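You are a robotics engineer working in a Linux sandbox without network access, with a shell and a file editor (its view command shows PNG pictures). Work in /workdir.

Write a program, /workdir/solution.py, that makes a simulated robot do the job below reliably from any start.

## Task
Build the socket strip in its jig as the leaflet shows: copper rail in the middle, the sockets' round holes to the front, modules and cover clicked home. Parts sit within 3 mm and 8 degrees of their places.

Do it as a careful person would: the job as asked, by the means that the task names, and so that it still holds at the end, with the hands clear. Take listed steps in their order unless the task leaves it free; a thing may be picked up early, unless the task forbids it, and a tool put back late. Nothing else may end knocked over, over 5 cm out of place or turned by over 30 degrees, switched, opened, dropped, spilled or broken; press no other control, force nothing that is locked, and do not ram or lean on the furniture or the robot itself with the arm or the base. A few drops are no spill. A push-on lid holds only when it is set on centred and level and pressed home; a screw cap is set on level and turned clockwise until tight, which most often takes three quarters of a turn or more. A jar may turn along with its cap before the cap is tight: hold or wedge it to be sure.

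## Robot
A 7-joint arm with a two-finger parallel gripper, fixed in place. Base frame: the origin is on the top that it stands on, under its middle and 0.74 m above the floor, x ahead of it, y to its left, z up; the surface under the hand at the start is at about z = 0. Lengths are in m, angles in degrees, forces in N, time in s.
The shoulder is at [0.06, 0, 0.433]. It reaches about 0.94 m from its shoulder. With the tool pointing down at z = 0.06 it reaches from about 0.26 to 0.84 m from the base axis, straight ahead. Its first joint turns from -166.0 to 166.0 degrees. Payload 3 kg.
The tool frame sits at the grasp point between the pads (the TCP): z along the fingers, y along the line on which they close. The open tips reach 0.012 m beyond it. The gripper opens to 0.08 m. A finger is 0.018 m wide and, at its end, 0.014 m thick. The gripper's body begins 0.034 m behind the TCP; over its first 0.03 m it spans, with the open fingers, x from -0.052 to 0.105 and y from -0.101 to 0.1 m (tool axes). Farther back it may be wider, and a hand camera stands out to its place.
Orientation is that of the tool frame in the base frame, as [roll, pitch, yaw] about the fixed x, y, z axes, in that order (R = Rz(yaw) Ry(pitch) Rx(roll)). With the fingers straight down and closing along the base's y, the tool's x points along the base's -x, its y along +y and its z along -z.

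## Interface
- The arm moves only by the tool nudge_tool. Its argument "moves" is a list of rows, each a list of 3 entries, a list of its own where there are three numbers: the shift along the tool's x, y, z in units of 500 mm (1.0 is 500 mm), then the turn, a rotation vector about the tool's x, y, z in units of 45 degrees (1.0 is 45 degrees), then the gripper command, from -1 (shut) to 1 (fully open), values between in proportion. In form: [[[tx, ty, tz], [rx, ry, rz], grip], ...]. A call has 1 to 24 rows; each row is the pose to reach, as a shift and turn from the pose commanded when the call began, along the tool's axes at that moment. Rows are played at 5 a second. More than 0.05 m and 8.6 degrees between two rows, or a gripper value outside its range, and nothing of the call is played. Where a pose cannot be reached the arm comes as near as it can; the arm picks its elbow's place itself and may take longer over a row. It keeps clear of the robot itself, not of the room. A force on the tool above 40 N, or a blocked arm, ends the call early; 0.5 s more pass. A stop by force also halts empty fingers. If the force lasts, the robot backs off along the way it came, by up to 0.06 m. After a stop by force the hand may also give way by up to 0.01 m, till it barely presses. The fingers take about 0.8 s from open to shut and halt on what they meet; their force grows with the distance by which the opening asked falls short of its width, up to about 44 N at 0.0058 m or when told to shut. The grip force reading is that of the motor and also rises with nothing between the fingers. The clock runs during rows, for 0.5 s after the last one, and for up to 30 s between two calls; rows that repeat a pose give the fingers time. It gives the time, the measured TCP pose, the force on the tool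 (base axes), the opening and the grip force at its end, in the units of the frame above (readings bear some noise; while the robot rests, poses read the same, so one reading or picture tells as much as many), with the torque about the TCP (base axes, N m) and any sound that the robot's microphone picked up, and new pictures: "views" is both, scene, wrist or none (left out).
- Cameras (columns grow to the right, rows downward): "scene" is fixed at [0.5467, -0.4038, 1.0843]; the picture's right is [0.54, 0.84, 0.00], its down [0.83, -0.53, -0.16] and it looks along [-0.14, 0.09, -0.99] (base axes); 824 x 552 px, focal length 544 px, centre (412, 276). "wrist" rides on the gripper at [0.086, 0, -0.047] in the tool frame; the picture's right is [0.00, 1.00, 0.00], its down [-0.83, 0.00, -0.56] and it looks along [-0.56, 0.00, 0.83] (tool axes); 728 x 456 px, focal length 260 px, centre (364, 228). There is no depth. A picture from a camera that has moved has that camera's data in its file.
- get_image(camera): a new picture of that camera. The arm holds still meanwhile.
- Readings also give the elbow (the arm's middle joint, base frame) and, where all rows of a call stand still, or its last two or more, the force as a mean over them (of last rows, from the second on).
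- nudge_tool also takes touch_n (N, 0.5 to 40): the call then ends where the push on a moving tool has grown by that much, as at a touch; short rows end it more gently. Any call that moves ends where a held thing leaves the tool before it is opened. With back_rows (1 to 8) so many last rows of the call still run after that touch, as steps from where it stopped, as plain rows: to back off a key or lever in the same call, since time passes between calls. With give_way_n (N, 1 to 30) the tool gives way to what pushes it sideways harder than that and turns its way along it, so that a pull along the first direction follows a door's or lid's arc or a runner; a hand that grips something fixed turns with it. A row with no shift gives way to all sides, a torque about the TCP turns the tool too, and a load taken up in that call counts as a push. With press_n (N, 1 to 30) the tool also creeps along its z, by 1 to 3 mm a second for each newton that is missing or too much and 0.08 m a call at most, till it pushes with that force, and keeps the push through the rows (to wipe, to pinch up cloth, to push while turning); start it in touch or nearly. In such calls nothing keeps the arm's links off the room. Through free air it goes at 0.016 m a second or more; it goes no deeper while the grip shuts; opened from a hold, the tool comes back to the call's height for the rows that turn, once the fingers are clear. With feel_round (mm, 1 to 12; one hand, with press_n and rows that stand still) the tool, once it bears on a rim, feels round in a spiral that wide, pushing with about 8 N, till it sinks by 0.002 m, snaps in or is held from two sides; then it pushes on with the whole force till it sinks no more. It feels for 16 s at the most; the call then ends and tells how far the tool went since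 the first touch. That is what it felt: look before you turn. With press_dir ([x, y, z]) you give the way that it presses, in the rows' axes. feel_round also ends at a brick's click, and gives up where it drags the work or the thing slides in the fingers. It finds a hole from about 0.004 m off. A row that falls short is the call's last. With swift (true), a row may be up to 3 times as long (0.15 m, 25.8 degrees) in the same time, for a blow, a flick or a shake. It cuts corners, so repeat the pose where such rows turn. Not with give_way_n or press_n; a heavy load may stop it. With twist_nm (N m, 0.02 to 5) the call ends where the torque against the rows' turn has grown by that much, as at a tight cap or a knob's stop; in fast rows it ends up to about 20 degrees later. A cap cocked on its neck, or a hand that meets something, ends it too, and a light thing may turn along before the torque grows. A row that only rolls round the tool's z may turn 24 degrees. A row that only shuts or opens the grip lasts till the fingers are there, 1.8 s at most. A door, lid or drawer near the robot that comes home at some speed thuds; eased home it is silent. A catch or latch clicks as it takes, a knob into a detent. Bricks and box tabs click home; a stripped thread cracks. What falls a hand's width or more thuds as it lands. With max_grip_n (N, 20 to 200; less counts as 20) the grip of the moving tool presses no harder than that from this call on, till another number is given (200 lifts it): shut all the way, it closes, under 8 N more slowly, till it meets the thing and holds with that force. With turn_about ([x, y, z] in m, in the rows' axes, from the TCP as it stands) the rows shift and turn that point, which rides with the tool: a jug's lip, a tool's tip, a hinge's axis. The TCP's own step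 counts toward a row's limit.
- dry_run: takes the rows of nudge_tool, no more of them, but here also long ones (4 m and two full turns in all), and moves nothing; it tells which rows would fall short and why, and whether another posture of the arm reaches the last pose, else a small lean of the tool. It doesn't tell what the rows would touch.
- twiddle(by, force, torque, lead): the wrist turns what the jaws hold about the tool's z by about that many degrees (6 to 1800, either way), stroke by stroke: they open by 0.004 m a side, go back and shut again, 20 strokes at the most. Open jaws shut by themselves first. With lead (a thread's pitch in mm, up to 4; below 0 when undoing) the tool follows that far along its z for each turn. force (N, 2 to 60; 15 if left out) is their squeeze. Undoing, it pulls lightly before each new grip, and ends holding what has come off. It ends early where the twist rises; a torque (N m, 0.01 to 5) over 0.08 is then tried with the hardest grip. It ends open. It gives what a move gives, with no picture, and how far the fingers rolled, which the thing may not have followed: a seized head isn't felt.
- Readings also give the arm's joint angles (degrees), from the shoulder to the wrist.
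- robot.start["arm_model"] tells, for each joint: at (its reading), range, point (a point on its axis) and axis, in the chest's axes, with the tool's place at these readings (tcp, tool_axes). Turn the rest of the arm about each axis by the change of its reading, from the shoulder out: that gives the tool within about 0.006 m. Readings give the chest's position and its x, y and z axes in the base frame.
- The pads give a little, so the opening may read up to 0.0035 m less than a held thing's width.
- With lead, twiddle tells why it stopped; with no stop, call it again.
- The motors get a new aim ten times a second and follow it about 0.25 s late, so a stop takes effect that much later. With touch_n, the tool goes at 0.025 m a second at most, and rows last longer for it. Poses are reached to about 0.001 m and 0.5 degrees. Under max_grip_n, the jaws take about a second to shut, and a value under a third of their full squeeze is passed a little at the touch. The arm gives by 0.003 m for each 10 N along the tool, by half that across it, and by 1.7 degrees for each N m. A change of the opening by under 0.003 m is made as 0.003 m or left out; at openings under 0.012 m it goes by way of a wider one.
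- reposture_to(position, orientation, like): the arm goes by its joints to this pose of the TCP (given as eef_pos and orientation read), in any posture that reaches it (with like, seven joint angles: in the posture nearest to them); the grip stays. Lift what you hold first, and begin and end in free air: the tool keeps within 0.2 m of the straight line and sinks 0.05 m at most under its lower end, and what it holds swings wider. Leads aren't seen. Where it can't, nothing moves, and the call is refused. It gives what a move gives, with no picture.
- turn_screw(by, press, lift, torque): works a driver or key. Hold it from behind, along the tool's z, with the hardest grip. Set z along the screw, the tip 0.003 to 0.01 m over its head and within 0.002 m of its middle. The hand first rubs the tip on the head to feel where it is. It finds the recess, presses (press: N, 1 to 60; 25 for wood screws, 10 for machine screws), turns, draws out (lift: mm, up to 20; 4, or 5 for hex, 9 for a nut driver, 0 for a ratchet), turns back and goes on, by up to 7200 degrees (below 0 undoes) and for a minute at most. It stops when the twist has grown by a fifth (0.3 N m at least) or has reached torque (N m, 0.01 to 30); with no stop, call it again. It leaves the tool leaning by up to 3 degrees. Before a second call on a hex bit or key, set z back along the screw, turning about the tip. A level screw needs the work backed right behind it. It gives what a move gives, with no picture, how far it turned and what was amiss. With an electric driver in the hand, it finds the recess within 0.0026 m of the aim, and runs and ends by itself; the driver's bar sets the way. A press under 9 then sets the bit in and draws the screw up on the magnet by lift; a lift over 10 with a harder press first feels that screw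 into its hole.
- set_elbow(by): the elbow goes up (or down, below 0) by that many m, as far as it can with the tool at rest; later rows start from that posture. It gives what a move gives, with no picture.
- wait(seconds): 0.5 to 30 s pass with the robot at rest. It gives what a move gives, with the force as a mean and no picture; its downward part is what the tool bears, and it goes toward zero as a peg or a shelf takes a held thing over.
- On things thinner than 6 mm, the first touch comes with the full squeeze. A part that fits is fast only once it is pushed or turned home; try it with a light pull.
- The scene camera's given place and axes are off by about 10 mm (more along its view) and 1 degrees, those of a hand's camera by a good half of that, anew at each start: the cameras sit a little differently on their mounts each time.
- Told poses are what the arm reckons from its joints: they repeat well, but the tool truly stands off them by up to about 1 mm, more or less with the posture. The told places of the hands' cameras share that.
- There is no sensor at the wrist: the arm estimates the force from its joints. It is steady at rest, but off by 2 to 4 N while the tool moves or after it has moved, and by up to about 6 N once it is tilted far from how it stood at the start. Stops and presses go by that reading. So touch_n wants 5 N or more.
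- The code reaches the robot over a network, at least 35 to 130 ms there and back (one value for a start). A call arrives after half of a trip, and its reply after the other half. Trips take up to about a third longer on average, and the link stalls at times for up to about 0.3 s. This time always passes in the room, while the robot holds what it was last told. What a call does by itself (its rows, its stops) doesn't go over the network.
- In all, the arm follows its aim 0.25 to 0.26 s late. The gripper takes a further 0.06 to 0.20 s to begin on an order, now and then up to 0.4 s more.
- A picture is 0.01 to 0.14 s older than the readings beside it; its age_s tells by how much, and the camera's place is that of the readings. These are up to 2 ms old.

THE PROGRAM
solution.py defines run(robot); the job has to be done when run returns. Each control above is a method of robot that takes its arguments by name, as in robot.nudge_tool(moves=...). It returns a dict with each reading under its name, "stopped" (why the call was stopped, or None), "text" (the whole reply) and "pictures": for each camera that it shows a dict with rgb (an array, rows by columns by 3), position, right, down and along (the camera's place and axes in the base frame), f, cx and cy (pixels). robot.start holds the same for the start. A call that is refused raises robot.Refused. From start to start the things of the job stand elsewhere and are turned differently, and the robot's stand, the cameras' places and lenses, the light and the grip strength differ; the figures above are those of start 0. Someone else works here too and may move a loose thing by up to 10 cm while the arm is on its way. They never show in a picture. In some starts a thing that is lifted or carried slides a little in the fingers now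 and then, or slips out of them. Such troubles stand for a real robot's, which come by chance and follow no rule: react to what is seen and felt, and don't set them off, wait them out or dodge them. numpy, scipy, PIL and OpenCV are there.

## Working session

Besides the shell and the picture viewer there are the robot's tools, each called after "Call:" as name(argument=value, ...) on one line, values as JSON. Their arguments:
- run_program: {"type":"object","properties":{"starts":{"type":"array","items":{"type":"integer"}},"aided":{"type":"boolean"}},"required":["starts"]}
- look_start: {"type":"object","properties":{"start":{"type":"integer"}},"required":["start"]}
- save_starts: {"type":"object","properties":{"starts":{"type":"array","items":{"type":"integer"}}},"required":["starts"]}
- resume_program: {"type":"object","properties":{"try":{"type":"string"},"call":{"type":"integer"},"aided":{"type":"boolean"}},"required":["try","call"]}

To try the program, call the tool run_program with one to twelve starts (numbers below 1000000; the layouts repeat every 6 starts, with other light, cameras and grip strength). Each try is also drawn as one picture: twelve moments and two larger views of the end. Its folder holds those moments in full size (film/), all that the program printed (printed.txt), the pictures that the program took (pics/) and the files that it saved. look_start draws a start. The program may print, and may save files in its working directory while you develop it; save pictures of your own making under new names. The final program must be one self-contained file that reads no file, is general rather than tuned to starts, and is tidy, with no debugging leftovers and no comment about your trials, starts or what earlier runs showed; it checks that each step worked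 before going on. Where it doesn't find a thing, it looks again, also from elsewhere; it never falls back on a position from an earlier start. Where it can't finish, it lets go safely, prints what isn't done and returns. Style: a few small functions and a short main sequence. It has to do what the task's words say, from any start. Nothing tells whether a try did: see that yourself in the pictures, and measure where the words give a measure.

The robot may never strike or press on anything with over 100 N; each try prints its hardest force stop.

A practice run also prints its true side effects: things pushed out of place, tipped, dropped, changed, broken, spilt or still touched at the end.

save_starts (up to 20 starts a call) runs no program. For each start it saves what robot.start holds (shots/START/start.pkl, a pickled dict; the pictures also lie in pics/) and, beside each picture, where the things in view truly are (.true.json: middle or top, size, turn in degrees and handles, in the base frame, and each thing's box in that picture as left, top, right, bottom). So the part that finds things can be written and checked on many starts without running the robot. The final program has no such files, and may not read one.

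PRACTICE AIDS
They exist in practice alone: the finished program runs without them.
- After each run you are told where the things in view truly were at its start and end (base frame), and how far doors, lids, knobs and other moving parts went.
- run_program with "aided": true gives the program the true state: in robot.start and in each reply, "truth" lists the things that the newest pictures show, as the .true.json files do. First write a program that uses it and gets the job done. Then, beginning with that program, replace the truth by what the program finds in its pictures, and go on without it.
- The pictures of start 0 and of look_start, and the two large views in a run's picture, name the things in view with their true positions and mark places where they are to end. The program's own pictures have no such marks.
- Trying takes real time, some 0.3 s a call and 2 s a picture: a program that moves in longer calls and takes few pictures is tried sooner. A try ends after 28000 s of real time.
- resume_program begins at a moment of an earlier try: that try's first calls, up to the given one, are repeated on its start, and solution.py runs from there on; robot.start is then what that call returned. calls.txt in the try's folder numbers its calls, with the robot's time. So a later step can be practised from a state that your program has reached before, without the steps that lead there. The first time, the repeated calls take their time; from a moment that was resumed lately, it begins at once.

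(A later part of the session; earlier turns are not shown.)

```bash
cd /workdir && cat src/f_arm.py
```

```text
# ---------------------------------------------------------------- the arm

class Mishap(Exception):
    """A step went wrong and can be tried again."""


class Arm:
    """Moves the tool. Its poses are those that go with the wrist camera's told place."""

    def __init__(self, robot):
        self.robot, self.reply, self.opening = robot, robot.start, robot.start["width"]
        self.chain, self.mount, self.bias = Chain(robot.start), np.zeros(6), np.zeros(3)
        self.aim, self.snapped, self.emptied = self.pose, False, False

    @property
    def pose(self):
        pose = shift(*self.bias + self.reply["eef_pos"])
        pose[:3, :3] = Rotation.from_euler("xyz", self.reply["orientation"], degrees=True).as_matrix()
        return pose

    @property
    def joints(self):
        return np.array(self.reply["joint angles"])

    @property
    def width(self):
        return self.reply["width"]

    def note(self, reply):
        self.reply = reply
        self.snapped |= "snap" in str(reply.get("heard"))
        self.emptied |= "left the tool" in str(reply["stopped"])

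    def move(self, goal, step=0.04, rest=0, **options):
        """Goes straight to a pose. Tells whether it got there without a stop."""
        change = inverse(self.aim) @ goal
        along, about = change[:3, 3], turn_of(change)
        count = min(22, 1 + int(max(np.linalg.norm(along) / step, np.linalg.norm(about) / 8)))
        grip = float(np.clip(self.opening / 0.04 - 1, -1, 1))
        shares = np.linspace(0, 1, count + 1)[1:]
        rows = [[list(along * share / 0.5), list(about * share / 45), grip] for share in shares]
        self.note(self.robot.nudge_tool(moves=rows + rows[-1:] * rest, **options))
        arrived = not self.reply["stopped"] and not any("reach" in key for key in self.reply)
        self.aim = goal if arrived else self.pose
        return arrived

    def settle(self, goal, **options):
        """Goes to a pose, then makes up for what the joints fall short by."""
        arrived = self.move(goal, rest=1, **options)
        for _ in range(3):
            miss = (self.pose - goal)[:3, 3] * [1, 1, 0]
            if not arrived or np.linalg.norm(miss) < 0.5 * MM:
                break
            self.aim = shift(*0.7 * miss) @ goal
            arrived = self.move(goal, rest=1)
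        return arrived

    def grip(self, opening):
        self.opening = opening
        self.move(self.aim, rest=2)

    def swing(self, joints, short=False):
        """Goes to a posture by the joints. If that is refused it goes in short stages,
        and straight where one of those is refused too. Tells whether it got there."""
        goal = self.chain.tool(joints)
        angles = Rotation.from_matrix(goal[:3, :3]).as_euler("xyz", degrees=True)
        try:
            self.note(self.robot.reposture_to(position=list(goal[:3, 3]), orientation=list(angles), like=list(joints)))
        except self.robot.Refused:
            stages = np.linspace(self.joints, joints, 2 + int(np.abs(joints - self.joints).max() / 15))[1:]
            return self.move(goal) if short else all(self.swing(stage, short=True) for stage in stages)
        self.aim = self.pose
        return not self.reply["stopped"]

    def look(self):
        view = View(self.robot.get_image(camera="wrist")["pictures"]["wrist"], self.width, self.mount)
        self.bias, self.aim = view.tool[:3, 3] - self.reply["eef_pos"], view.tool
        return view
```

```bash
cd /workdir && cat src/g_job.py
```

```text
# ---------------------------------------------------------------- the job

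JIG_STATIONS = (  # the camera's x, y, z in the jig's frame, the hand's heading and its pitch
    (0, -0.03, 0.3, 270, 25), (0, -0.05, 0.2, 270, 0), (0, -0.03, 0.16, 225, 0),
    (-0.1, 0, 0.14, 180, 0), (0, 0.03, 0.2, 135, 0), (0, 0.05, 0.2, 90, 0),
)
TABLE_STATIONS = ((-0.15, 0, 0.3, 150, 34), (0.15, 0.08, 0.3, 90, 34), (0.15, -0.08, 0.3, 270, 34))
HUNT_STATIONS = [(x, y, z, heading, 25) for z in (0.2, 0.3) for x, y, heading in (
    (0.05, -0.1, 90), (0, 0, 270), (-0.05, -0.1, 180), (-0.05, 0, 90), (0.05, 0, 180))]
FIRST_TOUCH = {"socket": 5.5 * MM}  # how far above its seat a part meets its catches
SILENT = {"shell": 1.5 * MM, "boot": 4 * MM}  # these have no snap, and are home if they stop below this height
RAIL_TOUCH = 25.5 * MM  # the tool's height over a rail's foot when the shut fingers touch its top
NUDGES = [shift(x * MM, y * MM) for x, y in (  # offsets for one attempt after another
    (0, 0), (-0.7, 0), (0.7, 0), (0, 0), (1.4, 0), (-1.4, 0), (0, 0.7), (0, -0.7), (2.1, 0), (-2.1, 0))]


class Failure(Exception):
    """The job can't be finished."""


class Assembly:
    """The job. base is what the next part goes into, first the jig and then the shell; load is the held part."""

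    def __init__(self, robot):
        self.robot, self.arm, self.scene = robot, Arm(robot), Scene()
        self.planner = Planner(self.arm.chain, self.scene)
        self.base = self.load = None

    # ---- getting about

    def travel(self, goal):
        """Takes the tool to a pose by a clear route."""
        route = self.planner.route(self.arm.joints, goal, self.arm.width, self.load)
        if route is None:
            raise Mishap("there is no clear way")
        for joints in route:
            arrived = self.arm.swing(joints)
            self.check_load()
            if not arrived:
                raise Mishap("the arm didn't get there")

    def check_load(self):
        """Follows the held part. If the fingers are empty, it is taken to lie somewhere below them."""
        if part := self.load:
            part.pose = self.arm.pose @ part.in_hand
            if self.arm.emptied or self.arm.width < np.ptp(part.shape.solids[0], axis=0).min() / 2 + MM:
                part.pose, part.lost, self.load = levelled(part.pose), True, None
                raise Mishap("the fingers are empty")

    def views_from(self, stations):
        """Pictures from those of the tool's poses that it can get to."""
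        for pose in stations:
            with contextlib.suppress(Mishap):
                self.travel(pose)
                yield self.arm.look()

    # ---- finding the kit

    def overviews(self):
        """Pictures from high above the work that the room's camera looks at, then from beside it."""
        camera = self.robot.start["pictures"]["scene"]
        middle = camera["position"] - np.multiply(camera["along"], camera["position"][2] / camera["along"][2])
        shoulder = shift(*self.arm.chain.points[0, :2])
        bearing = np.degrees(np.arctan2(*(middle - shoulder[:3, 3])[1::-1]))
        self.arm.opening = 12 * MM
        self.arm.move(raised(self.arm.aim, max(0, 0.42 - self.arm.aim[2, 3])))
        return self.views_from(station(shoulder @ turn(z=bearing + side), 0.45, 0, 0.55, heading, 34)
                               for side in (0, 15, -15) for heading in (90, 270))

    def find_jig(self, more):
        """Finds the jig in two pictures taken opposite ways round. It lies halfway between
        where they show it, and the difference gives a first correction of the camera's mount."""
        for views in zip(more, more):
            jig, twin = Thing("jig", np.eye(4)), Thing("jig", np.eye(4))
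            if self.scene.find(jig, views[:1], 1.0) and self.scene.find(twin, views[1:], 1.0):
                error = (twin.pose - jig.pose)[:3, 3] / 2
                if np.linalg.norm(error) > 40 * MM or jig.pose[:3, 0] @ twin.pose[:3, 0] < 0.99:
                    continue
                jig.pose, self.arm.mount[:3] = shift(*error) @ jig.pose, error @ views[0].told[:3, :3] / MM
                self.base, self.scene.things = jig, [jig]
                self.scene.learn_bench(views[0], jig)
                return list(views)
        raise Failure("the jig wasn't found")

    def calibrate(self, views):
        """Corrects the camera's mount and the jig's pose, and learns how well edges show."""
        jig = self.base
        jig.pose, share = fit(jig.shape, jig.pose, views, ON_TABLE, self.scene.solids(jig),
                              reaches=(8, 6, 4, 2.5, 1.5, 1.5), calibrate=True)
        self.scene.enough = 0.64 * share
        if share < 0.45:
            raise Failure("the jig couldn't be measured")

    def discover(self, kind, views, more):
        """Adds a thing to the scene; takes more pictures until one shows it."""
        thing = Thing(kind, self.base.pose)
        while not self.scene.find(thing, views, 0.7):
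            views.insert(0, next(more, None))
            if views[0] is None:
                raise Failure(f"the {kind} wasn't found")
        self.scene.things.append(thing)

    def survey(self):
        """Finds the jig, calibrates the camera on it, then finds the rest of the kit."""
        more = self.overviews()
        views = self.find_jig(more)
        self.calibrate(views)
        self.discover("leaflet", views, more)
        for view in self.views_from(station(self.base.pose, *place) for place in JIG_STATIONS):
            views.append(view)
            self.calibrate(views)
        self.calibrate(views)
        views[:0] = self.views_from(station(self.base.pose, *place) for place in TABLE_STATIONS)
        more = self.views_from(station(self.base.pose, x, y, 0.25, heading, 34) for heading in (270, 180, 90)
                               for x in (0.25, -0.25, 0) for y in (-0.08, 0.1))
        for kind in ("rack", "cover", *(step[0] for step in STEPS if step[0] not in ("cover", *RAILS))):
            self.discover(kind, views, more)
        self.find_rails(views)

    def find_rails(self, views):
        """Measures the rail in each slot of the rack; the reddest is the copper one."""
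        rails = [Thing("brass", self.scene.all("rack")[0].pose @ shift(0, y * MM, 6 * MM)) for y in (-30, 0, 30)]
        for rail in rails:
            rail.pose, share = self.scene.best_fit(rail, [rail.pose @ shift(x * MM) for x in range(-16, 17, 4)], views)
            rail.lost = share < 0.6 * self.scene.enough
        redness = [np.subtract(*(self.scene.shine(rail, rail.pose, metal, views) for metal in RAILS)) for rail in rails]
        rails[np.argmax(redness)].kind = "copper"
        self.scene.things += rails

    def hunt(self, part):
        """Looks round about for a part that isn't where it was."""
        frame = shift(*part.pose[:2, 3]) @ turn(z=yaw_of(self.base.pose))
        self.arm.opening, views = 12 * MM, []
        self.arm.move(backed(self.arm.aim, 20 * MM))
        for view in itertools.islice(self.views_from(station(frame, *place) for place in HUNT_STATIONS), 7):
            views.insert(0, view)
            if len(views) > 2 and self.scene.recover(part, views):
                break
        part.hunted = not part.lost
        if part.hunted and part.kind in RAILS:
            self.measure_rail(part, views)

    def measure_rail(self, rail, views):
        """Measures a fallen rail from close by on both sides; it may lean on something."""
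        frame = raised(levelled(rail.pose), rail.pose[2, 3])
        close = list(self.views_from(station(frame, 0, 0.05 * side, 0.1, 180 - 90 * side, 0) for side in SIDES))
        leaning = [raised(frame @ turn(z=yaw) @ turn(x=-45), 3 * MM) for yaw in (0, 180) if rail.form == FLAT]
        rail.pose, _ = self.scene.best_fit(rail, [rail.pose, *leaning], close + views[:2 - len(close)], ANYHOW)

    # ---- moving parts

    def choose(self, kind, seat):
        """A loose part of a kind with a plan for it. A fallen one may be in the way and goes first;
        flat rails and parts near the arm's base are the hardest and go last."""
        for part in self.scene.all(kind):
            if part.lost:
                self.hunt(part)
        loose = [part for part in self.scene.all(kind) if not (part.seated or part.lost)]
        if not loose:
            raise Failure(f"the {kind} is lost")
        shoulder = self.arm.chain.points[0, :2]
        loose.sort(key=lambda part: (part.form == FLAT, not part.hunted, -np.linalg.norm(part.pose[:2, 3] - shoulder)))
        for self.planner.margin, part in itertools.product((2.5 * MM, 1.2 * MM), loose):
            if plan := self.planner.plan(part, part.pose, seat):
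                return part, *plan
        return loose[-1], None, None

    def make_room(self, part, seat):
        """Brings a part that the fingers can't get round to where they can."""
        self.planner.margin, cover = 2.5 * MM, self.scene.all("cover")[0]
        if part.kind in RAILS and (path := self.planner.drag(part, seat)):
            self.drag(part, path)
        elif part.kind in MODULES and cover.lost:
            self.hunt(cover)
        elif part.kind in MODULES and (plan := self.planner.rake(cover, part, seat)):
            self.rake(cover, part, *plan)
        else:
            raise Failure(f"the {part.kind} can't be reached")

    def rake(self, cover, part, grasp, path):
        """Draws a module into the open with the cover's end."""
        if self.approach(cover, grasp):
            self.take(cover, grasp)
            self.travel(path[0] @ grasp.held)
            self.measure_load(self.arm.look())
            self.arm.settle(path[0] @ inverse(cover.in_hand))
            part.pose, part.lost = shift(*(path[-1] - path[0])[:3, 3]) @ part.pose, True
            for step in np.diff(path[:, :3, 3], axis=0):
                self.arm.move(shift(*step) @ self.arm.aim, step=0.005, touch_n=12)
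                self.check_load()

    def drag(self, rail, path):
        """Drags a rail under the shut fingertips."""
        start, rail.lost = path[0], True
        self.travel(backed(start))
        self.arm.grip(0)
        self.arm.move(backed(start, 5 * MM), step=0.02, rest=1)
        self.arm.move(start, step=0.003)
        self.arm.move(start, rest=6, press_n=7)
        for pose in path[1:]:
            if not self.arm.move(pose, step=0.008, press_n=7):
                break
        self.arm.aim = self.arm.pose
        self.arm.move(backed(self.arm.aim), step=0.02)

    def approach(self, part, grasp):
        """Hovers over a part and measures it. Tells whether it still lies as the grasp was planned."""
        expected = part.pose
        try:
            self.travel(backed(part.pose @ grasp.pose))
        except Mishap:
            part.failed.append(grasp)
            raise
        self.arm.grip(min(80 * MM, grasp.opening + 10 * MM))
        view = self.arm.look()
        if part.kind in RAILS:
            pose, share = fit(part.shape, expected, [view], (0, 3, 0, 0, 0, 1), self.scene.solids(part), axes=expected)
            if seen := share > 0.8 * self.scene.enough:
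                part.pose = pose
        else:
            seen = self.scene.find(part, [view], 0.15)
        part.lost, part.hunted = not (seen or part.hunted), False
        if part.lost:
            return False
        change = inverse(expected) @ part.pose
        return (np.linalg.norm(change[:3, 3]) < 12 * MM and np.linalg.norm(turn_of(change)) < 8
                and self.planner.allows(part, part.pose, grasp.pose, grasp.opening, slack=MM))

    def take(self, part, grasp):
        """Grips a part and lifts it. The place that the shell leaves is free for stopovers."""
        goal = part.pose @ grasp.pose
        self.arm.opening = grasp.opening
        self.arm.settle(backed(goal))
        if not self.arm.move(goal, step=0.01, touch_n=12):
            part.failed.append(grasp)
            raise Mishap("the hand met something")
        if part.form == FLAT:
            self.arm.move(raised(goal, -1.5 * MM))
        self.arm.grip(0)
        if self.arm.width > grasp.width + 8 * MM:
            self.let_go(grasp.opening)
            part.lost = True
            raise Mishap("it is too wide between the fingers")
        self.arm.emptied = False
        part.in_hand, part.origin, part.failed, self.load = inverse(grasp.held), part.pose, [], part
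        if part.kind == "shell":
            self.scene.vacant = [part.pose @ shift(x) for x in (0, 0.06, -0.06, 0.12, -0.12)]
        self.check_load()
        self.arm.move(backed(goal), step=0.02)
        self.check_load()

    def let_go(self, opening):
        self.arm.grip(opening)
        self.load = None
        self.arm.move(backed(self.arm.aim), step=0.02)

    def set_down(self, part, release, rest, opening):
        """Lets the held part go at one pose, from which it comes to rest at another."""
        goal = release @ inverse(part.in_hand)
        self.travel(raised(goal, HOVER))
        self.arm.move(raised(goal, 10 * MM))
        self.arm.move(raised(goal, -MM), step=0.005, touch_n=8)
        self.check_load()
        self.let_go(max(opening, 24 * MM))
        part.pose, part.lost = rest, part.form == FLAT

    def put_back(self):
        self.set_down(self.load, self.load.origin, self.load.origin, self.arm.width + 12 * MM)

    def measure_load(self, view):
        """Corrects the held part's place in the hand; it can slide and swivel between the pads."""
        part = self.load
        shape = boot_shape(17, view.opening / MM, -36.2) if part.kind == "boot" else part.shape
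        held = view.tool @ part.in_hand
        pose, share = fit(shape, held, [view], (1, 0.5, 0.5, 0.3, 0.3, 0.5), reaches=(5, 3, 1.5, 1.5), axes=view.tool)
        if part.kind in RAILS:
            part.pose = slid_to_end(view, pose)
        else:
            slides = [fit(shape, raised(held, -drop * MM), [view], (1, 0.5, 2, 0.3, 4, 0.5), axes=view.tool,
                          reaches=(reach, 6, 4, 2.5, 1.5, 1.5)) for drop in range(-2, 13, 2) for reach in (6, 14)]
            slid, slid_share = max(slides, key=lambda result: result[1])
            part.pose = slid if slid_share > max(share + 0.08, 0.8 * self.scene.enough) else pose
        part.in_hand = inverse(view.tool) @ part.pose

    def measure_base(self, view):
        """Corrects the pose of the base, and with it those of the parts that sit in it."""
        pose, share = fit(self.base.shape, self.base.pose, [view], (1, 1, 0, 0, 0, 0.3),
                          self.scene.solids(self.base), reaches=(4, 2.5, 1.5, 1.5))
        if share > 0.3:
            change = pose @ inverse(self.base.pose)
            for thing in self.scene.things:
                if thing.seated or thing is self.base:
                    thing.pose = change @ thing.pose

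    def push_home(self, part, goal):
        """Pushes the held part down in small steps; the arm's lag tells the force. Tells whether it went home."""
        touch = FIRST_TOUCH.get(part.kind, 1.5 * MM)
        self.arm.move(raised(goal, touch), step=0.01, touch_n=12)
        while not self.arm.snapped:
            height, lag = self.arm.pose[2, 3] - goal[2, 3], self.arm.pose[2, 3] - self.arm.aim[2, 3]
            if part.kind in SILENT and lag > 2.5 * MM and height < SILENT[part.kind]:
                return True
            if lag > (4.5 * MM if height > touch + 2 * MM else 10.5 * MM) or height < -8 * MM:
                self.arm.move(self.arm.aim, rest=3)
                self.arm.move(raised(goal, height), rest=2)
                return self.arm.snapped
            self.arm.move(raised(goal, self.arm.aim[2, 3] - goal[2, 3] - 2 * MM))
            self.check_load()
        return True

    def insert(self, part, grasp, place, nudge):
        """Lines the held part up over its place in the base, puts it in and lets go."""
        self.travel(backed(self.base.pose @ place @ grasp.release))
        view = self.arm.look()
        self.measure_load(view)
        self.measure_base(view)
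        goal = self.base.pose @ nudge @ place @ inverse(part.in_hand)
        self.arm.settle(raised(goal, 40 * MM))
        self.arm.snapped = False
        if part.kind in RAILS:
            done = self.arm.settle(raised(goal, 5.3 * MM), step=0.01, touch_n=12)
        else:
            done = self.push_home(part, goal)
        self.check_load()
        if not done:
            self.arm.move(raised(goal, HOVER), step=0.02)
            raise Mishap("it didn't go in")
        self.let_go(grasp.opening)
        part.pose = self.base.pose @ place

    def height_at(self, touch):
        """How far above a pose the shut fingers meet something."""
        self.arm.move(raised(touch, 12 * MM))
        self.arm.move(raised(touch, -1.5 * MM), step=0.005, rest=1)
        height = self.arm.pose[2, 3] - touch[2, 3]
        self.arm.move(raised(touch, 12 * MM))
        return height

    def bed_rail(self, place, grasp):
        """Feels whether both ends of a rail are down. A high end is pinched into line and drawn off its perch."""
        middle = self.base.pose @ place @ shift(z=RAIL_TOUCH) @ turn(z=grasp.heading) @ DOWN
        for draw in (0, 2, 2, -3, None):
            self.arm.opening = 0
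            heights = [self.height_at(middle @ shift(x)) for x in (-0.05, 0.05)]
            bedded = max(heights) < 2 * MM and np.ptp(heights) < 1.5 * MM
            if bedded or draw is None:
                self.arm.move(raised(self.arm.aim, HOVER - 12 * MM))
                return bedded
            side = np.sign(heights[1] - heights[0])
            pinch = raised(middle @ shift(side * 0.05), 1.5 * MM)
            self.arm.opening = grasp.opening
            self.arm.move(raised(pinch, 10 * MM), rest=1)
            self.arm.settle(pinch, step=0.005)
            self.arm.grip(0)
            self.arm.settle(pinch @ shift(-side * draw * MM))
            self.arm.grip(grasp.opening)
            self.arm.move(raised(pinch, 10 * MM))

    def sits(self, part, place):
        """Checks in a picture that a part is in its place; where the picture doesn't tell, its snap does."""
        view = self.arm.look()
        self.measure_base(view)
        pose, share = fit(part.shape, self.base.pose @ place, [view], (2, 2, 2, 1, 1, 1), self.scene.solids(part))
        error = inverse(self.base.pose @ place) @ pose
        part.pose = self.base.pose @ place
        if share < 0.7 * self.scene.enough:
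            return self.arm.snapped
        return np.abs(error[:3, 3]).max() < (2.8 + self.arm.snapped) * MM and np.linalg.norm(turn_of(error)) < 5

    def install(self, kind, place):
        """Puts one part of a kind in its place. A part that keeps jamming is put back and gripped anew."""
        nudges = itertools.cycle(NUDGES)
        for attempt in range(30):
            try:
                if self.load and self.load.kind != kind:
                    self.put_back()
                if not self.load:
                    part, grasp, stopover = self.choose(kind, self.base.pose @ place)
                    if grasp is None:
                        self.make_room(part, self.base.pose @ place)
                    if grasp is None or not self.approach(part, grasp):
                        continue
                    self.take(part, grasp)
                if stopover is not None:
                    self.set_down(part, *stopover, grasp.opening)
                    continue
                self.insert(part, grasp, place, next(nudges))
                if kind in RAILS and not self.bed_rail(place, grasp) or not self.sits(part, place):
                    part.lost = True
                    raise Mishap("it isn't in its place")
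                part.seated = True
                if kind == "shell":
                    self.base = part
                return
            except Mishap as mishap:
                print(f"{kind}: {mishap}")
                if not self.load:
                    self.arm.move(backed(self.arm.aim, max(0, 0.075 - self.arm.aim[2, 3])))
                elif attempt % 4 == 3 and kind not in RAILS:
                    stopover = part.origin, part.origin
        raise Failure(f"the {kind} couldn't be put in")

    def stand_down(self):
        """Puts a held part back where it came from, or else down where it is, and lifts the hand clear."""
        with contextlib.suppress(Mishap, self.robot.Refused):
            if self.load:
                self.put_back()
        if self.load:
            self.arm.move(raised(self.arm.aim, -self.arm.aim[2, 3]), touch_n=8)
            self.let_go(self.arm.width + 10 * MM)
        self.arm.move(raised(self.arm.aim, 0.1))


def run(robot):
    job, steps = Assembly(robot), list(STEPS)
    try:
        job.survey()
        while steps:
            kind, *place = steps[0]
            job.install(kind, shift(*np.multiply(place, MM)))
            del steps[0]
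    except (Failure, robot.Refused) as failure:
        print(f"Stopped, as {failure}. Not put in: {', '.join(step[0] for step in steps)}.")
    job.stand_down()
```

```bash
cd /workdir && cat dev/ov.py dev/res.py dev/log.py dev/t_plan.py dev/ed.py; cat /tmp/body3.py; ls -d */ ; ls runs 2>/dev/null | tail -20
```

```text
exec(open('/workdir/dev/tools.py').read())
np.set_printoptions(suppress=True,linewidth=160)
def state(run,k):
    f=sorted(glob.glob(f'/workdir/runs/{run}*/v{int(k):03d}.pkl'))[0]; D=pickle.load(open(f,'rb'))
    v=View(D['pic'],D['width'],D['mount'].copy()); sc=Scene(); sc.bench=D['bench']; sc.load=None; sc.enough=D.get('enough',.46); v.truth=D.get('truth')
    for kind,pose,ih,seated in D['things']:
        t=Thing(kind,pose); t.seated=seated; t.in_hand=ih; sc.things.append(t)
        if ih is not None: t.pose=v.tool@ih; sc.load=t
    for t,l,f in zip(sc.things,D.get('lost',()),D.get('forms',())): t.lost=l; t.form=f
    v.joints=D['joints']
    return v,sc
def raw(v,x0,y0,x1,y1,s):
    return cv2.resize(np.clip(v.rgb[y0:y1,x0:x1,::-1],0,255).astype(np.uint8),None,fx=s,fy=s,interpolation=cv2.INTER_CUBIC)
"""python dev/res.py RUN K body.py : builds solution.py that resumes at look K of a run"""
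import sys,glob,pickle,base64,os,re,zlib
d=sorted(glob.glob(f'/workdir/runs/{sys.argv[1]}*'))[0]; k=int(sys.argv[2]); D=pickle.load(open(f'{d}/v{k:03d}.pkl','rb')); D.pop('pic')
s=int(d.split('start')[1])
f=f'{d}/start.pkl' if os.path.exists(f'{d}/start.pkl') else f'/workdir/shots/{s}/start.pkl'
S=pickle.load(open(f,'rb')); D['start']={x:S[x] for x in ('arm_model','chest position')}
calls=[l.split()[0] for l in open(f'{d}/calls.txt') if 'get_image' in l]
open('/tmp/state.py','w').write(f'''
import base64,zlib
_D=pickle.loads(zlib.decompress(base64.b64decode({base64.b64encode(zlib.compress(pickle.dumps(D)))!r})))
def restore(robot):
    robot.start.update(_D['start']); job=Assembly(robot); job.arm.mount[:]=_D['mount']; job.scene.bench=_D['bench']; job.scene.vacant=_D.get('vacant',[])
    for kind,pose,ih,seated in _D['things']:
        t=Thing(kind,pose); t.seated=seated; t.in_hand=ih; job.scene.things.append(t)
        if ih is not None: job.load=t; job.arm.opening=0
        if kind=='jig' or kind=='shell' and seated: job.base=t
    job.scene.enough=_D.get('enough',.46)
    for t,l in zip(job.scene.things,_D.get('lost',())): t.lost=l
    for t,l in zip(job.scene.things,_D.get('forms',())): t.form=l
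    return job
''')
os.system(f'/workdir/dev/mk.sh dev/log.py /tmp/state.py {sys.argv[3]}'); print('try',os.path.basename(d),'call',calls[k-1])


# ======== development logging ========
import pickle, time, sys
np.set_printoptions(suppress=True, linewidth=200, precision=1)
_print=print
def print(*a):
    with open('log.txt','a') as f: _print(*a,file=f)
    if not str(a[0]).startswith((' ','==')): _print(*[str(x)[:150] for x in a])
_J=[None]; _N=[0]; _T0=time.time()
def _d(A,B):
    D=inverse(A)@B; return np.r_[D[:3,3]*1000,turn_of(D)].round(1)
def _p(T): return f"({T[0,3]*1000:.1f},{T[1,3]*1000:.1f},{T[2,3]*1000:.1f}) yaw {yaw_of(T):.1f} tilt {np.degrees(np.arccos(np.clip(abs(T[2,2]),0,1))):.1f}"
def _wrap(cls,name):
    def deco(f):
        old=getattr(cls,name); setattr(cls,name,lambda s,*a,**k:f(old,s,*a,**k))
    return deco
_fit=fit; _S=[]
def fit(*a,**k):
    r=_fit(*a,**k); _S.append(r); return r
def _tail(s):
    r=s.reply; return f"t{r['time_s']:.0f} F{r['wrist_force']} w{r['width']*1000:.1f} g{r['grip_force']}"+''.join(f' {k}={v}' for k,v in r.items() if v and (k in('heard','stopped') or 'reach' in k or 'hardest' in k))
@_wrap(Arm,'look')
def _(old,s):
    g=s.robot.get_image; got=[]
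    class R:
        def get_image(_,**k): got.append(g(**k)); return got[0]
    r=s.robot; s.robot=R(); v=old(s); s.robot=r; _N[0]+=1; v.name=str(_N[0]); J=_J[0]
    pickle.dump({'pic':got[0]['pictures']['wrist'],'width':s.width,'mount':s.mount.copy(),'bench':J.scene.bench,'vacant':J.scene.vacant,'enough':J.scene.enough,'lost':[t.lost for t in J.scene.things],'forms':[t.form for t in J.scene.things],'truth':got[0].get('truth'),'things':[(t.kind,t.pose,t.in_hand if t is J.load else None,t.seated) for t in J.scene.things],'joints':s.joints},open(f'v{_N[0]:03d}.pkl','wb'))
    print(f'  look v{_N[0]} bias',s.bias*1000)
    for t in J.scene.things:
        if t.lost or t.form==FLAT:
            for x in got[0].get('truth') or []:
                if np.linalg.norm(np.subtract(x['centre'][:2],t.pose[:2,3]))<.12 and t.kind in x['name'].replace('strip ',''): print('  TRUTH',x['name'],x['centre'],x['yaw'],'tilt',x['tilt'],x['foot_top_z'])
    return v
@_wrap(Arm,'move')
def _(old,s,goal,*a,**k):
    r=old(s,goal,*a,**k); print('    move',sys._getframe(2).f_code.co_name,_d(goal,s.pose),_tail(s)); return r
@_wrap(Arm,'swing')
def _(old,s,q,**kw):
    g=s.robot.reposture_to; rb=s.robot
    class R:
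        Refused=rb.Refused; nudge_tool=staticmethod(rb.nudge_tool)
        def reposture_to(_,**k):
            try: return g(**k)
            except rb.Refused as e: print(' '*bool(kw)+'!   refused',str(e),s.joints.round()); raise
    s.robot=R(); r=old(s,q,**kw); s.robot=rb; print('    swing' if r else '!   swing',q.round(),s.joints.round() if np.abs(s.joints-q).max()>10 else '','off',np.abs(s.joints-q).max().round(),f'z{s.pose[2,3]*1000:.0f}',_tail(s)); return r
_gi=Grasp.__init__
def _g(s,k,*w): _gi(s,k,*w); s.way=tuple(int(x) for x in w[:4])
Grasp.__init__=_g
@_wrap(Assembly,'__init__')
def _(old,s,r): _J[0]=s; pickle.dump({k:v for k,v in r.start.items() if k!='pictures'},open('start.pkl','wb')); old(s,r)
@_wrap(Scene,'best_fit')
def _(old,s,t,*a):
    r=old(s,t,*a); s.last=getattr(s,'last',[])+[round(float(r[1]),2)]; return r
@_wrap(Scene,'evidence')
def _(old,s,*a):
    r=old(s,*a); s.last[-1]=(s.last[-1],round(float(r),2)); return r
@_wrap(Scene,'find')
def _(old,s,t,views,*a,**k):
    P=t.pose; s.last=[]; t0=time.time(); r=old(s,t,views,*a,**k); print('  find' if r else '  NOFIND',t.kind,s.last,_p(t.pose),_d(P,t.pose) if t in s.things else '',f'{time.time()-t0:.0f}s'); return r
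@_wrap(Scene,'recover')
def _(old,s,t,views):
    s.last=[]; t0=time.time(); r=old(s,t,views); print('  recover' if r else '  NORECOVER',t.form,s.last,_p(t.pose),f'{time.time()-t0:.0f}s'); return r
@_wrap(Assembly,'hunt')
def _(old,s,t): old(s,t); print('  hunted',t.form,_p(t.pose),t.lost,[round(float(x[1]),2) for x in _S[-3:]])
@_wrap(Planner,'drag')
def _(old,s,t,*a):
    t0=time.time(); r=old(s,t,*a); print('  drag',r and [_p(x) for x in r],f'{time.time()-t0:.0f}s'); return r
@_wrap(Assembly,'calibrate')
def _(old,s,v): r=old(s,v); print(f'  mount{len(v)}',s.arm.mount.round(2).tolist(),'share',round(_S[-1][1],2),_p(s.base.pose)); return r
@_wrap(Assembly,'find_rails')
def _(old,s,v): s.scene.last=[]; old(s,v); print('  rails',s.scene.last,[(t.kind,_p(t.pose)) for t in s.scene.things[-3:]])
@_wrap(Assembly,'choose')
def _(old,s,*a):
    t0=time.time(); r=old(s,*a); print('  plan',r[0].kind,_p(r[0].pose),r[1] and r[1].way,'via '+_p(r[2][0]) if r[2] is not None else '',s.planner.margin*1000,f'{time.time()-t0:.0f}s'); return r
@_wrap(Assembly,'measure_load')
def _(old,s,v):
    P=v.tool@s.load.in_hand; n=len(_S); r=old(s,v); print('  load',_d(P,s.load.pose),round(_S[n][1],2),[(round(float(x[1]),2),_d(P,x[0]).tolist()) for x in sorted(_S[n+1:],key=lambda r:-r[1])[:1]]); return r
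@_wrap(Assembly,'measure_base')
def _(old,s,v):
    P=s.base.pose; old(s,v); print('  base',_d(P,_S[-1][0]),round(_S[-1][1],2))
@_wrap(Assembly,'sits')
def _(old,s,part,place):
    r=old(s,part,place); print('  sits' if r else '! sits',part.kind,_d(s.base.pose@place,_S[-1][0]),round(_S[-1][1],2)); return r
@_wrap(Assembly,'install')
def _(old,s,kind,place): print('==',kind,f'real {time.time()-_T0:.0f}s'); return old(s,kind,place)
_ste=slid_to_end
def slid_to_end(v,P):
    r=_ste(v,P); print('  end',_d(P,r)[0]); return r
@_wrap(Assembly,'bed_rail')
def _(old,s,*a):
    r=old(s,*a); print('  bed' if r else '! bed',r); return r
_shine=Scene.shine
def _sh(s,r,P,m,v):
    x=_shine(s,r,P,m,v); print('  shine',m,r.form,round(x,2),_p(P)); return x
Scene.shine=_sh
@_wrap(Planner,'rake')
def _(old,s,*a):
    t0=time.time(); r=old(s,*a); print('  rake',r and (r[0].way,[_p(x) for x in r[1][1:4]]),f'{time.time()-t0:.0f}s'); return r
exec(open('/workdir/dev/data.py').read())
import time
_gi=Grasp.__init__
def _g(s,k,*w): _gi(s,k,*w); s.way=tuple(int(x) for x in w[:4])
Grasp.__init__=_g
def scene_of(L):
    sc=Scene(); seen=[]
    for k,p in things(L):
        if any(k==k2 and np.linalg.norm(p[:3,3]-q[:3,3])<.015 for k2,q in seen): continue
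        seen.append((k,p))
    J=dict(seen)['jig']
    for k,p in seen:
        if k=='leaflet': p=p@shift(0,-.0975)@RESTS[k]
        if k=='rail': k='copper' if (inverse(J)@p)[1,3]>.14 else 'brass'
        sc.things.append(Thing(k,p))
    return sc,J
def desc(g): 
    return f'{g.way}'
if __name__=='__main__':
  for L in map(int,sys.argv[1:]):
    sc,J=scene_of(L); st=pickle.load(open(f'/workdir/shots/{L}/start.pkl','rb')); ch=Chain(st); pl=Planner(ch,sc); done=[]; q=np.array(st['joint angles'])
    def go(goal,op,load):
        global q
        r=pl.route(q,goal,op,load); q=ch.solve(goal)
        return 'NOROUTE' if r is None else f'^{len(r)}/{max(ch.tool(j)[2,3] for j in r)*100:.0f}'
    print('L',L)
    for kind,*xyz in STEPS:
        seat=J@shift(*np.array(xyz)*MM); t=time.time()
        for part in sorted([p for p in sc.all(kind) if p not in done],key=lambda p:-np.linalg.norm(p.pose[:3,3]-[.06,0,0])):
            plan=pl.plan(part,part.pose,seat)
            if plan: break
        if not plan: print('  ',kind,'NO PLAN',part.pose[:2,3].round(3)); part.pose=seat; done.append(part); continue
        out=''
        while True:
            g,stop=plan; room=pl.grasp_room(part,part.pose,g.pose,g.opening)
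            out+=f' {desc(g)} gap{room*1000:.1f} '+go(backed(part.pose@g.pose),g.opening,None)
            if stop is not None: out+=str(q.round().astype(int))
            if kind=='shell': sc.vacant+=[part.pose@shift(x) for x in (0,.06,-.06,.12,-.12)]
            part.in_hand=inverse(g.held); dest=seat if stop is None else stop[1]
            G=dest@g.held; out+=go(backed(G) if stop is None else raised(G, HOVER),g.width,part); part.pose=dest
            if stop is None: break
            out+=f' via yaw {yaw_of(stop[1]):.0f}'; plan=pl.plan(part,part.pose,seat)
        done.append(part); print('  ',kind,out,f'{time.time()-t:.0f}s')
def sub(f,a,b,n=1):
    s=open(f).read(); assert s.count(a)>=1,(f,a); open(f,'w').write(s.replace(a,b) if n==0 else s.replace(a,b,n))
def between(f,a,b,new):
    s=open(f).read(); i=s.index(a); j=s.index(b,i); open(f,'w').write(s[:i]+new+s[j:])
p,c,d,e,f,g,l=['/workdir/'+x for x in ('src/b_parts.py','src/c_view.py','src/d_search.py','src/e_plan.py','src/f_arm.py','src/g_job.py','dev/log.py')]

def run(robot):
    job=restore(robot); job.arm.opening=job.arm.width; job.arm.look()
    for t in job.scene.all('socket'):
        if t.pose[2,3]>.008: t.seated=True
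    n=sum(t.seated for t in job.scene.all('socket'))
    try: job.install('socket',shift(BAYS[n]*MM,0,.004))
    except Failure as e: print('Stopped',e)
    job.stand_down()
__pycache__/
dev/
old/
pics/
runs/
shots/
src/
start0/
047_start87
047_start88
047_start89
047_start90
048_start89
049_start89
050_start100
050_start101
050_start107
050_start91
050_start92
050_start93
050_start94
050_start95
050_start96
050_start97
050_start98
050_start99
051_start99
052_start99
```

```bash
cd /workdir && grep -n "TRUTH\|recover\|RECOVER\|hunted\|plan\|rake\|look v3[5-9]\|look v4\|socket:\|Stopped" runs/050_start100/log.txt | tail -50; cat dev/tools.py; cat dev/t_rake.py
```

```text
14:  look v4 bias [-0.6 -0.1  0.4]
56:  plan shell (261.3,-302.0,-0.0) yaw -7.3 tilt 0.0 (180, 0, 0, 0)  2.5 1s
81:  plan copper (450.1,-50.9,6.0) yaw 0.1 tilt 0.0 (180, 0, 0, -28)  2.5 1s
112:  plan brass (450.0,-110.7,6.0) yaw 0.0 tilt 0.0 (180, 0, 0, -28)  2.5 0s
142:  plan brass (450.1,-80.8,6.0) yaw 0.1 tilt 0.0 (180, 0, 0, -28)  2.5 0s
176:  plan socket (264.0,-73.7,-0.0) yaw 0.7 tilt 0.0 (180, 25, 0, 0) via (261.2,-302.3,0.0) yaw -7.3 tilt 0.0 2.5 4s
190:  plan socket (261.2,-302.3,0.0) yaw -7.3 tilt 0.0 (180, 0, 0, 0)  2.5 0s
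221:  plan socket (189.0,-172.7,-0.0) yaw -6.2 tilt 0.0 (90, 25, 0, 0) via (261.2,-302.3,0.0) yaw -7.3 tilt 0.0 2.5 4s
239:  plan socket (261.2,-302.3,0.0) yaw -7.3 tilt 0.0 (180, 0, 0, 0)  2.5 0s
268:  plan socket (63.0,-205.1,-0.0) yaw 23.9 tilt 0.0 (90, 35, 0, 0) via (261.2,-302.3,0.0) yaw -7.3 tilt 0.0 2.5 3s
284:  plan socket (261.2,-302.3,0.0) yaw -7.3 tilt 0.0 (180, 0, 0, 0)  2.5 0s
310:  look v35 bias [-0.3 -0.6  0.5]
314:  plan socket (192.5,-14.3,-0.0) yaw 28.7 tilt 0.0 (180, 45, 0, 10) via (261.2,-302.3,0.0) yaw -7.3 tilt 0.0 2.5 3s
319:  look v36 bias [-0.3 -0.4  0.1]
327:socket: the fingers are empty
333:  look v37 bias [-0.6 -0.9  0.1]
334:  TRUTH socket module [0.287, 0.049, 0.018] -123.0 tilt 180 [0.0, 0.036]
337:  look v38 bias [-0.4 -0.5  0.2]
338:  TRUTH socket module [0.287, 0.049, 0.018] -123.0 tilt 180 [0.0, 0.036]
340:  look v39 bias [-0.8 -0.7  0.2]
341:  TRUTH socket module [0.287, 0.049, 0.018] -123.0 tilt 180 [0.0, 0.036]
342:  recover socket [0.45] (275.1,30.6,23.2) yaw -7.3 tilt 89.5 28s
343:  hunted socket (275.1,30.6,23.2) yaw -7.3 tilt 89.5 False [0.45, 0.43, 0.45]
344:  plan socket (275.1,30.6,23.2) yaw -7.3 tilt 89.5 (180, 15, -10, 0) via (261.2,-302.3,21.9) yaw -49.0 tilt 90.0 2.5 58s
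348:  look v40 bias [-0.2 -0.1  0.6]
357:socket: the fingers are empty
362:  look v41 bias [-0.6 -0.7  0.2]
363:  TRUTH socket module [0.3, 0.049, 0.018] -103.0 tilt 180 [0.0, 0.036]
366:  look v42 bias [-0.6 -0.4  0.3]
367:  TRUTH socket module [0.3, 0.049, 0.018] -103.0 tilt 180 [0.0, 0.036]
369:  look v43 bias [-0.9 -0.6  0.5]
370:  TRUTH socket module [0.3, 0.049, 0.018] -103.0 tilt 180 [0.0, 0.036]
371:  recover socket [0.57] (299.7,48.6,34.7) yaw -103.0 tilt 0.7 17s
372:  hunted socket (299.7,48.6,34.7) yaw -103.0 tilt 0.7 False [0.45, 0.57, 0.45]
373:  plan socket (299.7,48.6,34.7) yaw -103.0 tilt 0.7 None  1.2 59s
374:  rake None 37s
375:Stopped, as the socket can't be reached. Not put in: socket, charger, surge, switch, breaker, boot, cover.
import pickle,glob,sys,os
for f in sorted(glob.glob('/workdir/src/[a-e]_*.py')): exec(open(f).read())
MOUNT4=np.array([3.27,3.91,2.43,-0.227,0.038,-0.062])
def loadv(d,k,mount):
    D=pickle.load(open(glob.glob(f'/workdir/runs/{d}/v{k:03d}*.pkl')[0],'rb')); v=View(D['pic'],D['width'],mount); v.name=f'{d}/{k}'; v.truth=D.get('truth'); return v
def overlay(v,items,things=(),scale=3,crop=True,pad=15,reach=1.5,size=None):
    P=[]
    for shape,T in items:
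        pts=apply(T,shape.points); s=v.sees(pts,things)&shape.shows(v.camera[:3,3],T)
        if s.any():
            pl,n,w=v.edges(pts[s],(shape.tangents@T[:3,:3].T)[s],shape.bright[s],reach); P.append((v.project(pts[s]),pl,w))
    if not P: return np.zeros((50,50,3),np.uint8)
    px,pl,w=[np.concatenate(a) for a in zip(*P)]
    lo=np.maximum(px.min(0)-pad,0).astype(int) if crop else np.array([0,0]); hi=np.minimum(px.max(0)+pad,[728,456]).astype(int) if crop else np.array([728,456])
    if size: scale=min(size[0]/(hi-lo)[0],size[1]/(hi-lo)[1])
    im=cv2.resize(np.clip(v.rgb[lo[1]:hi[1],lo[0]:hi[0],::-1],0,255).astype(np.uint8),None,fx=scale,fy=scale,interpolation=cv2.INTER_CUBIC)
    for p,q,ww in zip(px,pl,w):
        good=ww*np.exp(-((p-q)**2).sum())>0.4
        cv2.circle(im,tuple(np.round(((p-lo+0.5)*scale-0.5)*8).astype(int)),9,(0,255,0) if good else (255,0,255),-1,cv2.LINE_AA,3)
    return im
def sheet(ims,cols,out='/tmp/a.png'):
    rows=[ims[i:i+cols] for i in range(0,len(ims),cols)]; R=[]
    for r in rows:
        H=max(i.shape[0] for i in r); R.append(np.hstack([np.pad(i,((0,H-i.shape[0]+4),(0,4),(0,0))) for i in r]))
    W=max(i.shape[1] for i in R); cv2.imwrite(out,np.vstack([np.pad(i,((0,0),(0,W-i.shape[1]),(0,0))) for i in R]))
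def show(T): return f"{(T[:3,3]*1000).round(2)} {turn_of(T@turn(z=-yaw_of(T)))[:2].round(2)} yaw {yaw_of(T):.2f}"
def learn(make,P0,groups,fixed=(),iters=6,sig=1.0,viewsig=0.25,reaches=(3,2,1.5,1.5,1.5,1.5),zsig=0.3):
    """groups: list of [pose, views, things]; optimises model parameters, poses, small per-view shifts"""
    names=[k for k in P0 if k not in fixed]; P=dict(P0)
    def raw(P):
        s,e,*_=make(type('p',(),P)); return s,np.array([np.r_[a,b,c] for a,b,c in e],float)
    vs=[(gi,v) for gi,g in enumerate(groups) for v in g[1]]; off=np.zeros((len(vs),3))
    for reach in reaches:
        s,E=raw(P); sol=np.array(s)*MM
        cnt=np.clip(np.linalg.norm(E[:,3:6]-E[:,:3],axis=1)/2,1,40).astype(int)
        ei=np.repeat(np.arange(len(E)),cnt); fr=np.concatenate([(np.arange(c)+.5)/c for c in cnt])[:,None]
        pts=lambda E:(E[ei,:3]*(1-fr)+E[ei,3:6]*fr)*MM
        p0=pts(E); tg=unit(E[ei,3:6]-E[ei,:3]); dP=[(pts(raw({**P,k:P[k]+.01})[1])-p0)/.01 for k in names]
        n=len(names)+6*len(groups)+3*len(vs); A=[];b=[];W=[];EI=[]
        for vi,(gi,v) in enumerate(vs):
            T=shift(*off[vi]*MM)@groups[gi][0]; X=apply(T,p0); seen=v.sees(X,[(sol,T),*groups[gi][2]])
            if seen.sum()<5: continue
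            pl,nr,w=v.edges(X[seen],(tg@T[:3,:3].T)[seen],E[ei,6][seen],reach)
            f=lambda X:((v.project(X[seen])-pl)*nr).sum(1); r=f(X); J=np.zeros((len(r),n))
            for k,d in enumerate(dP): J[:,k]=(f(apply(T,p0+d*.01))-r)/.01
            for k in range(6): J[:,len(names)+6*gi+k]=(f(apply(nudged(T,np.eye(6)[k]*.01),p0))-r)/.01
            for k in range(3): J[:,len(names)+6*len(groups)+3*vi+k]=(f(X+np.eye(3)[k]*1e-5)-r)/.01
            A.append(J);b.append(r);W.append(w);EI.append(ei[seen])
        A,b,W,EI=map(np.concatenate,(A,b,W,EI))
        sg=np.r_[np.full(len(names),sig),np.tile([5,5,zsig,.05,.05,3],len(groups)),np.full(3*len(vs),viewsig)]
        x0=np.r_[[P[k]-P0[k] for k in names],np.concatenate([[0,0,(g[0][2,3]-(g[3] if len(g)>3 else 0))*1000,*turn_of(turn(z=-yaw_of(g[0]))@g[0])[:2],0] for g in groups]),off.ravel()]; st=np.zeros(n)
        for _ in range(5):
            w=W/(1+((b+A@st)/(reach/3))**2)*0.3; H=A.T*w@A+np.diag(sg**-2); st=-np.linalg.solve(H,A.T*w@b+x0/sg**2)
        for k,d in zip(names,st): P[k]+=d
        for gi,g in enumerate(groups): g[0]=nudged(g[0],st[len(names)+6*gi:][:6])
        off+=st[len(names)+6*len(groups):].reshape(-1,3)
    sd=np.sqrt(np.diag(np.linalg.inv(H)))
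    print(' '.join(f'{k}={P[k]:.2f}({s:.2f})' for k,s in zip(names,sd))); 
    for g in groups: print('  pose',show(g[0]))
    r=b+A@st; print('  share',np.mean(W*np.exp(-r**2)).round(3),'view offsets',off.std(0).round(2))
    learn.edge=[(i,np.mean((W*np.exp(-r**2))[EI==i]) if (EI==i).any() else np.nan) for i in range(len(E))]; learn.off=off
    return P
def mk(make,P,spacing=2.0): 
    s,e=make(type('p',(),P)); return Shape(s,e,spacing)
exec(open('/workdir/dev/t_press.py').read().split("if __name__=='__main__':\n  for L,pl")[0])
for L,pl,t,seat in itertools.chain(extra() if '0' in sys.argv else [],bad(map(int,sys.argv[1:]))):
    if np.linalg.norm(t.pose[:2,3])>.8: continue
    for o in pl.scene.things:
        if o is not t and o.kind=='socket' and o.pose[2,3]<.005: o.lost=True
    if pl.plan(t,t.pose,seat): print(L,(t.pose[:2,3]*1000).round(),'has plan'); continue
    t0=time.time(); cov=pl.scene.all('cover')[0]; pl.margin=2.5*MM; r=pl.rake(cov,t,seat); out=''
    if r:
        g,P=r; tip=[p@turn(z=180*(g.pose[0,3]>0)) for p in P]; d=(P[3]-P[2])[:2,3]
        cov.in_hand=inverse(g.held); ro=pl.route(pl.chain.solve(backed(cov.pose@g.pose)),P[0]@g.held,.057,cov)
        out=f"{'cap' if np.allclose(P[1],P[2]) else 'side'} az{yaw_of(tip[2]):.0f} dir{np.degrees(np.arctan2(d[1],d[0])):.0f} len{np.linalg.norm(d)*1000:.0f} slope{np.degrees(np.arccos(P[2][2,2])):.0f} {g.way} route {ro and len(ro)}"
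    print(L,t.kind,(t.pose[:2,3]*1000).round(),round(yaw_of(t.pose)),out or 'NONE',f'{time.time()-t0:.0f}s',flush=True)
```

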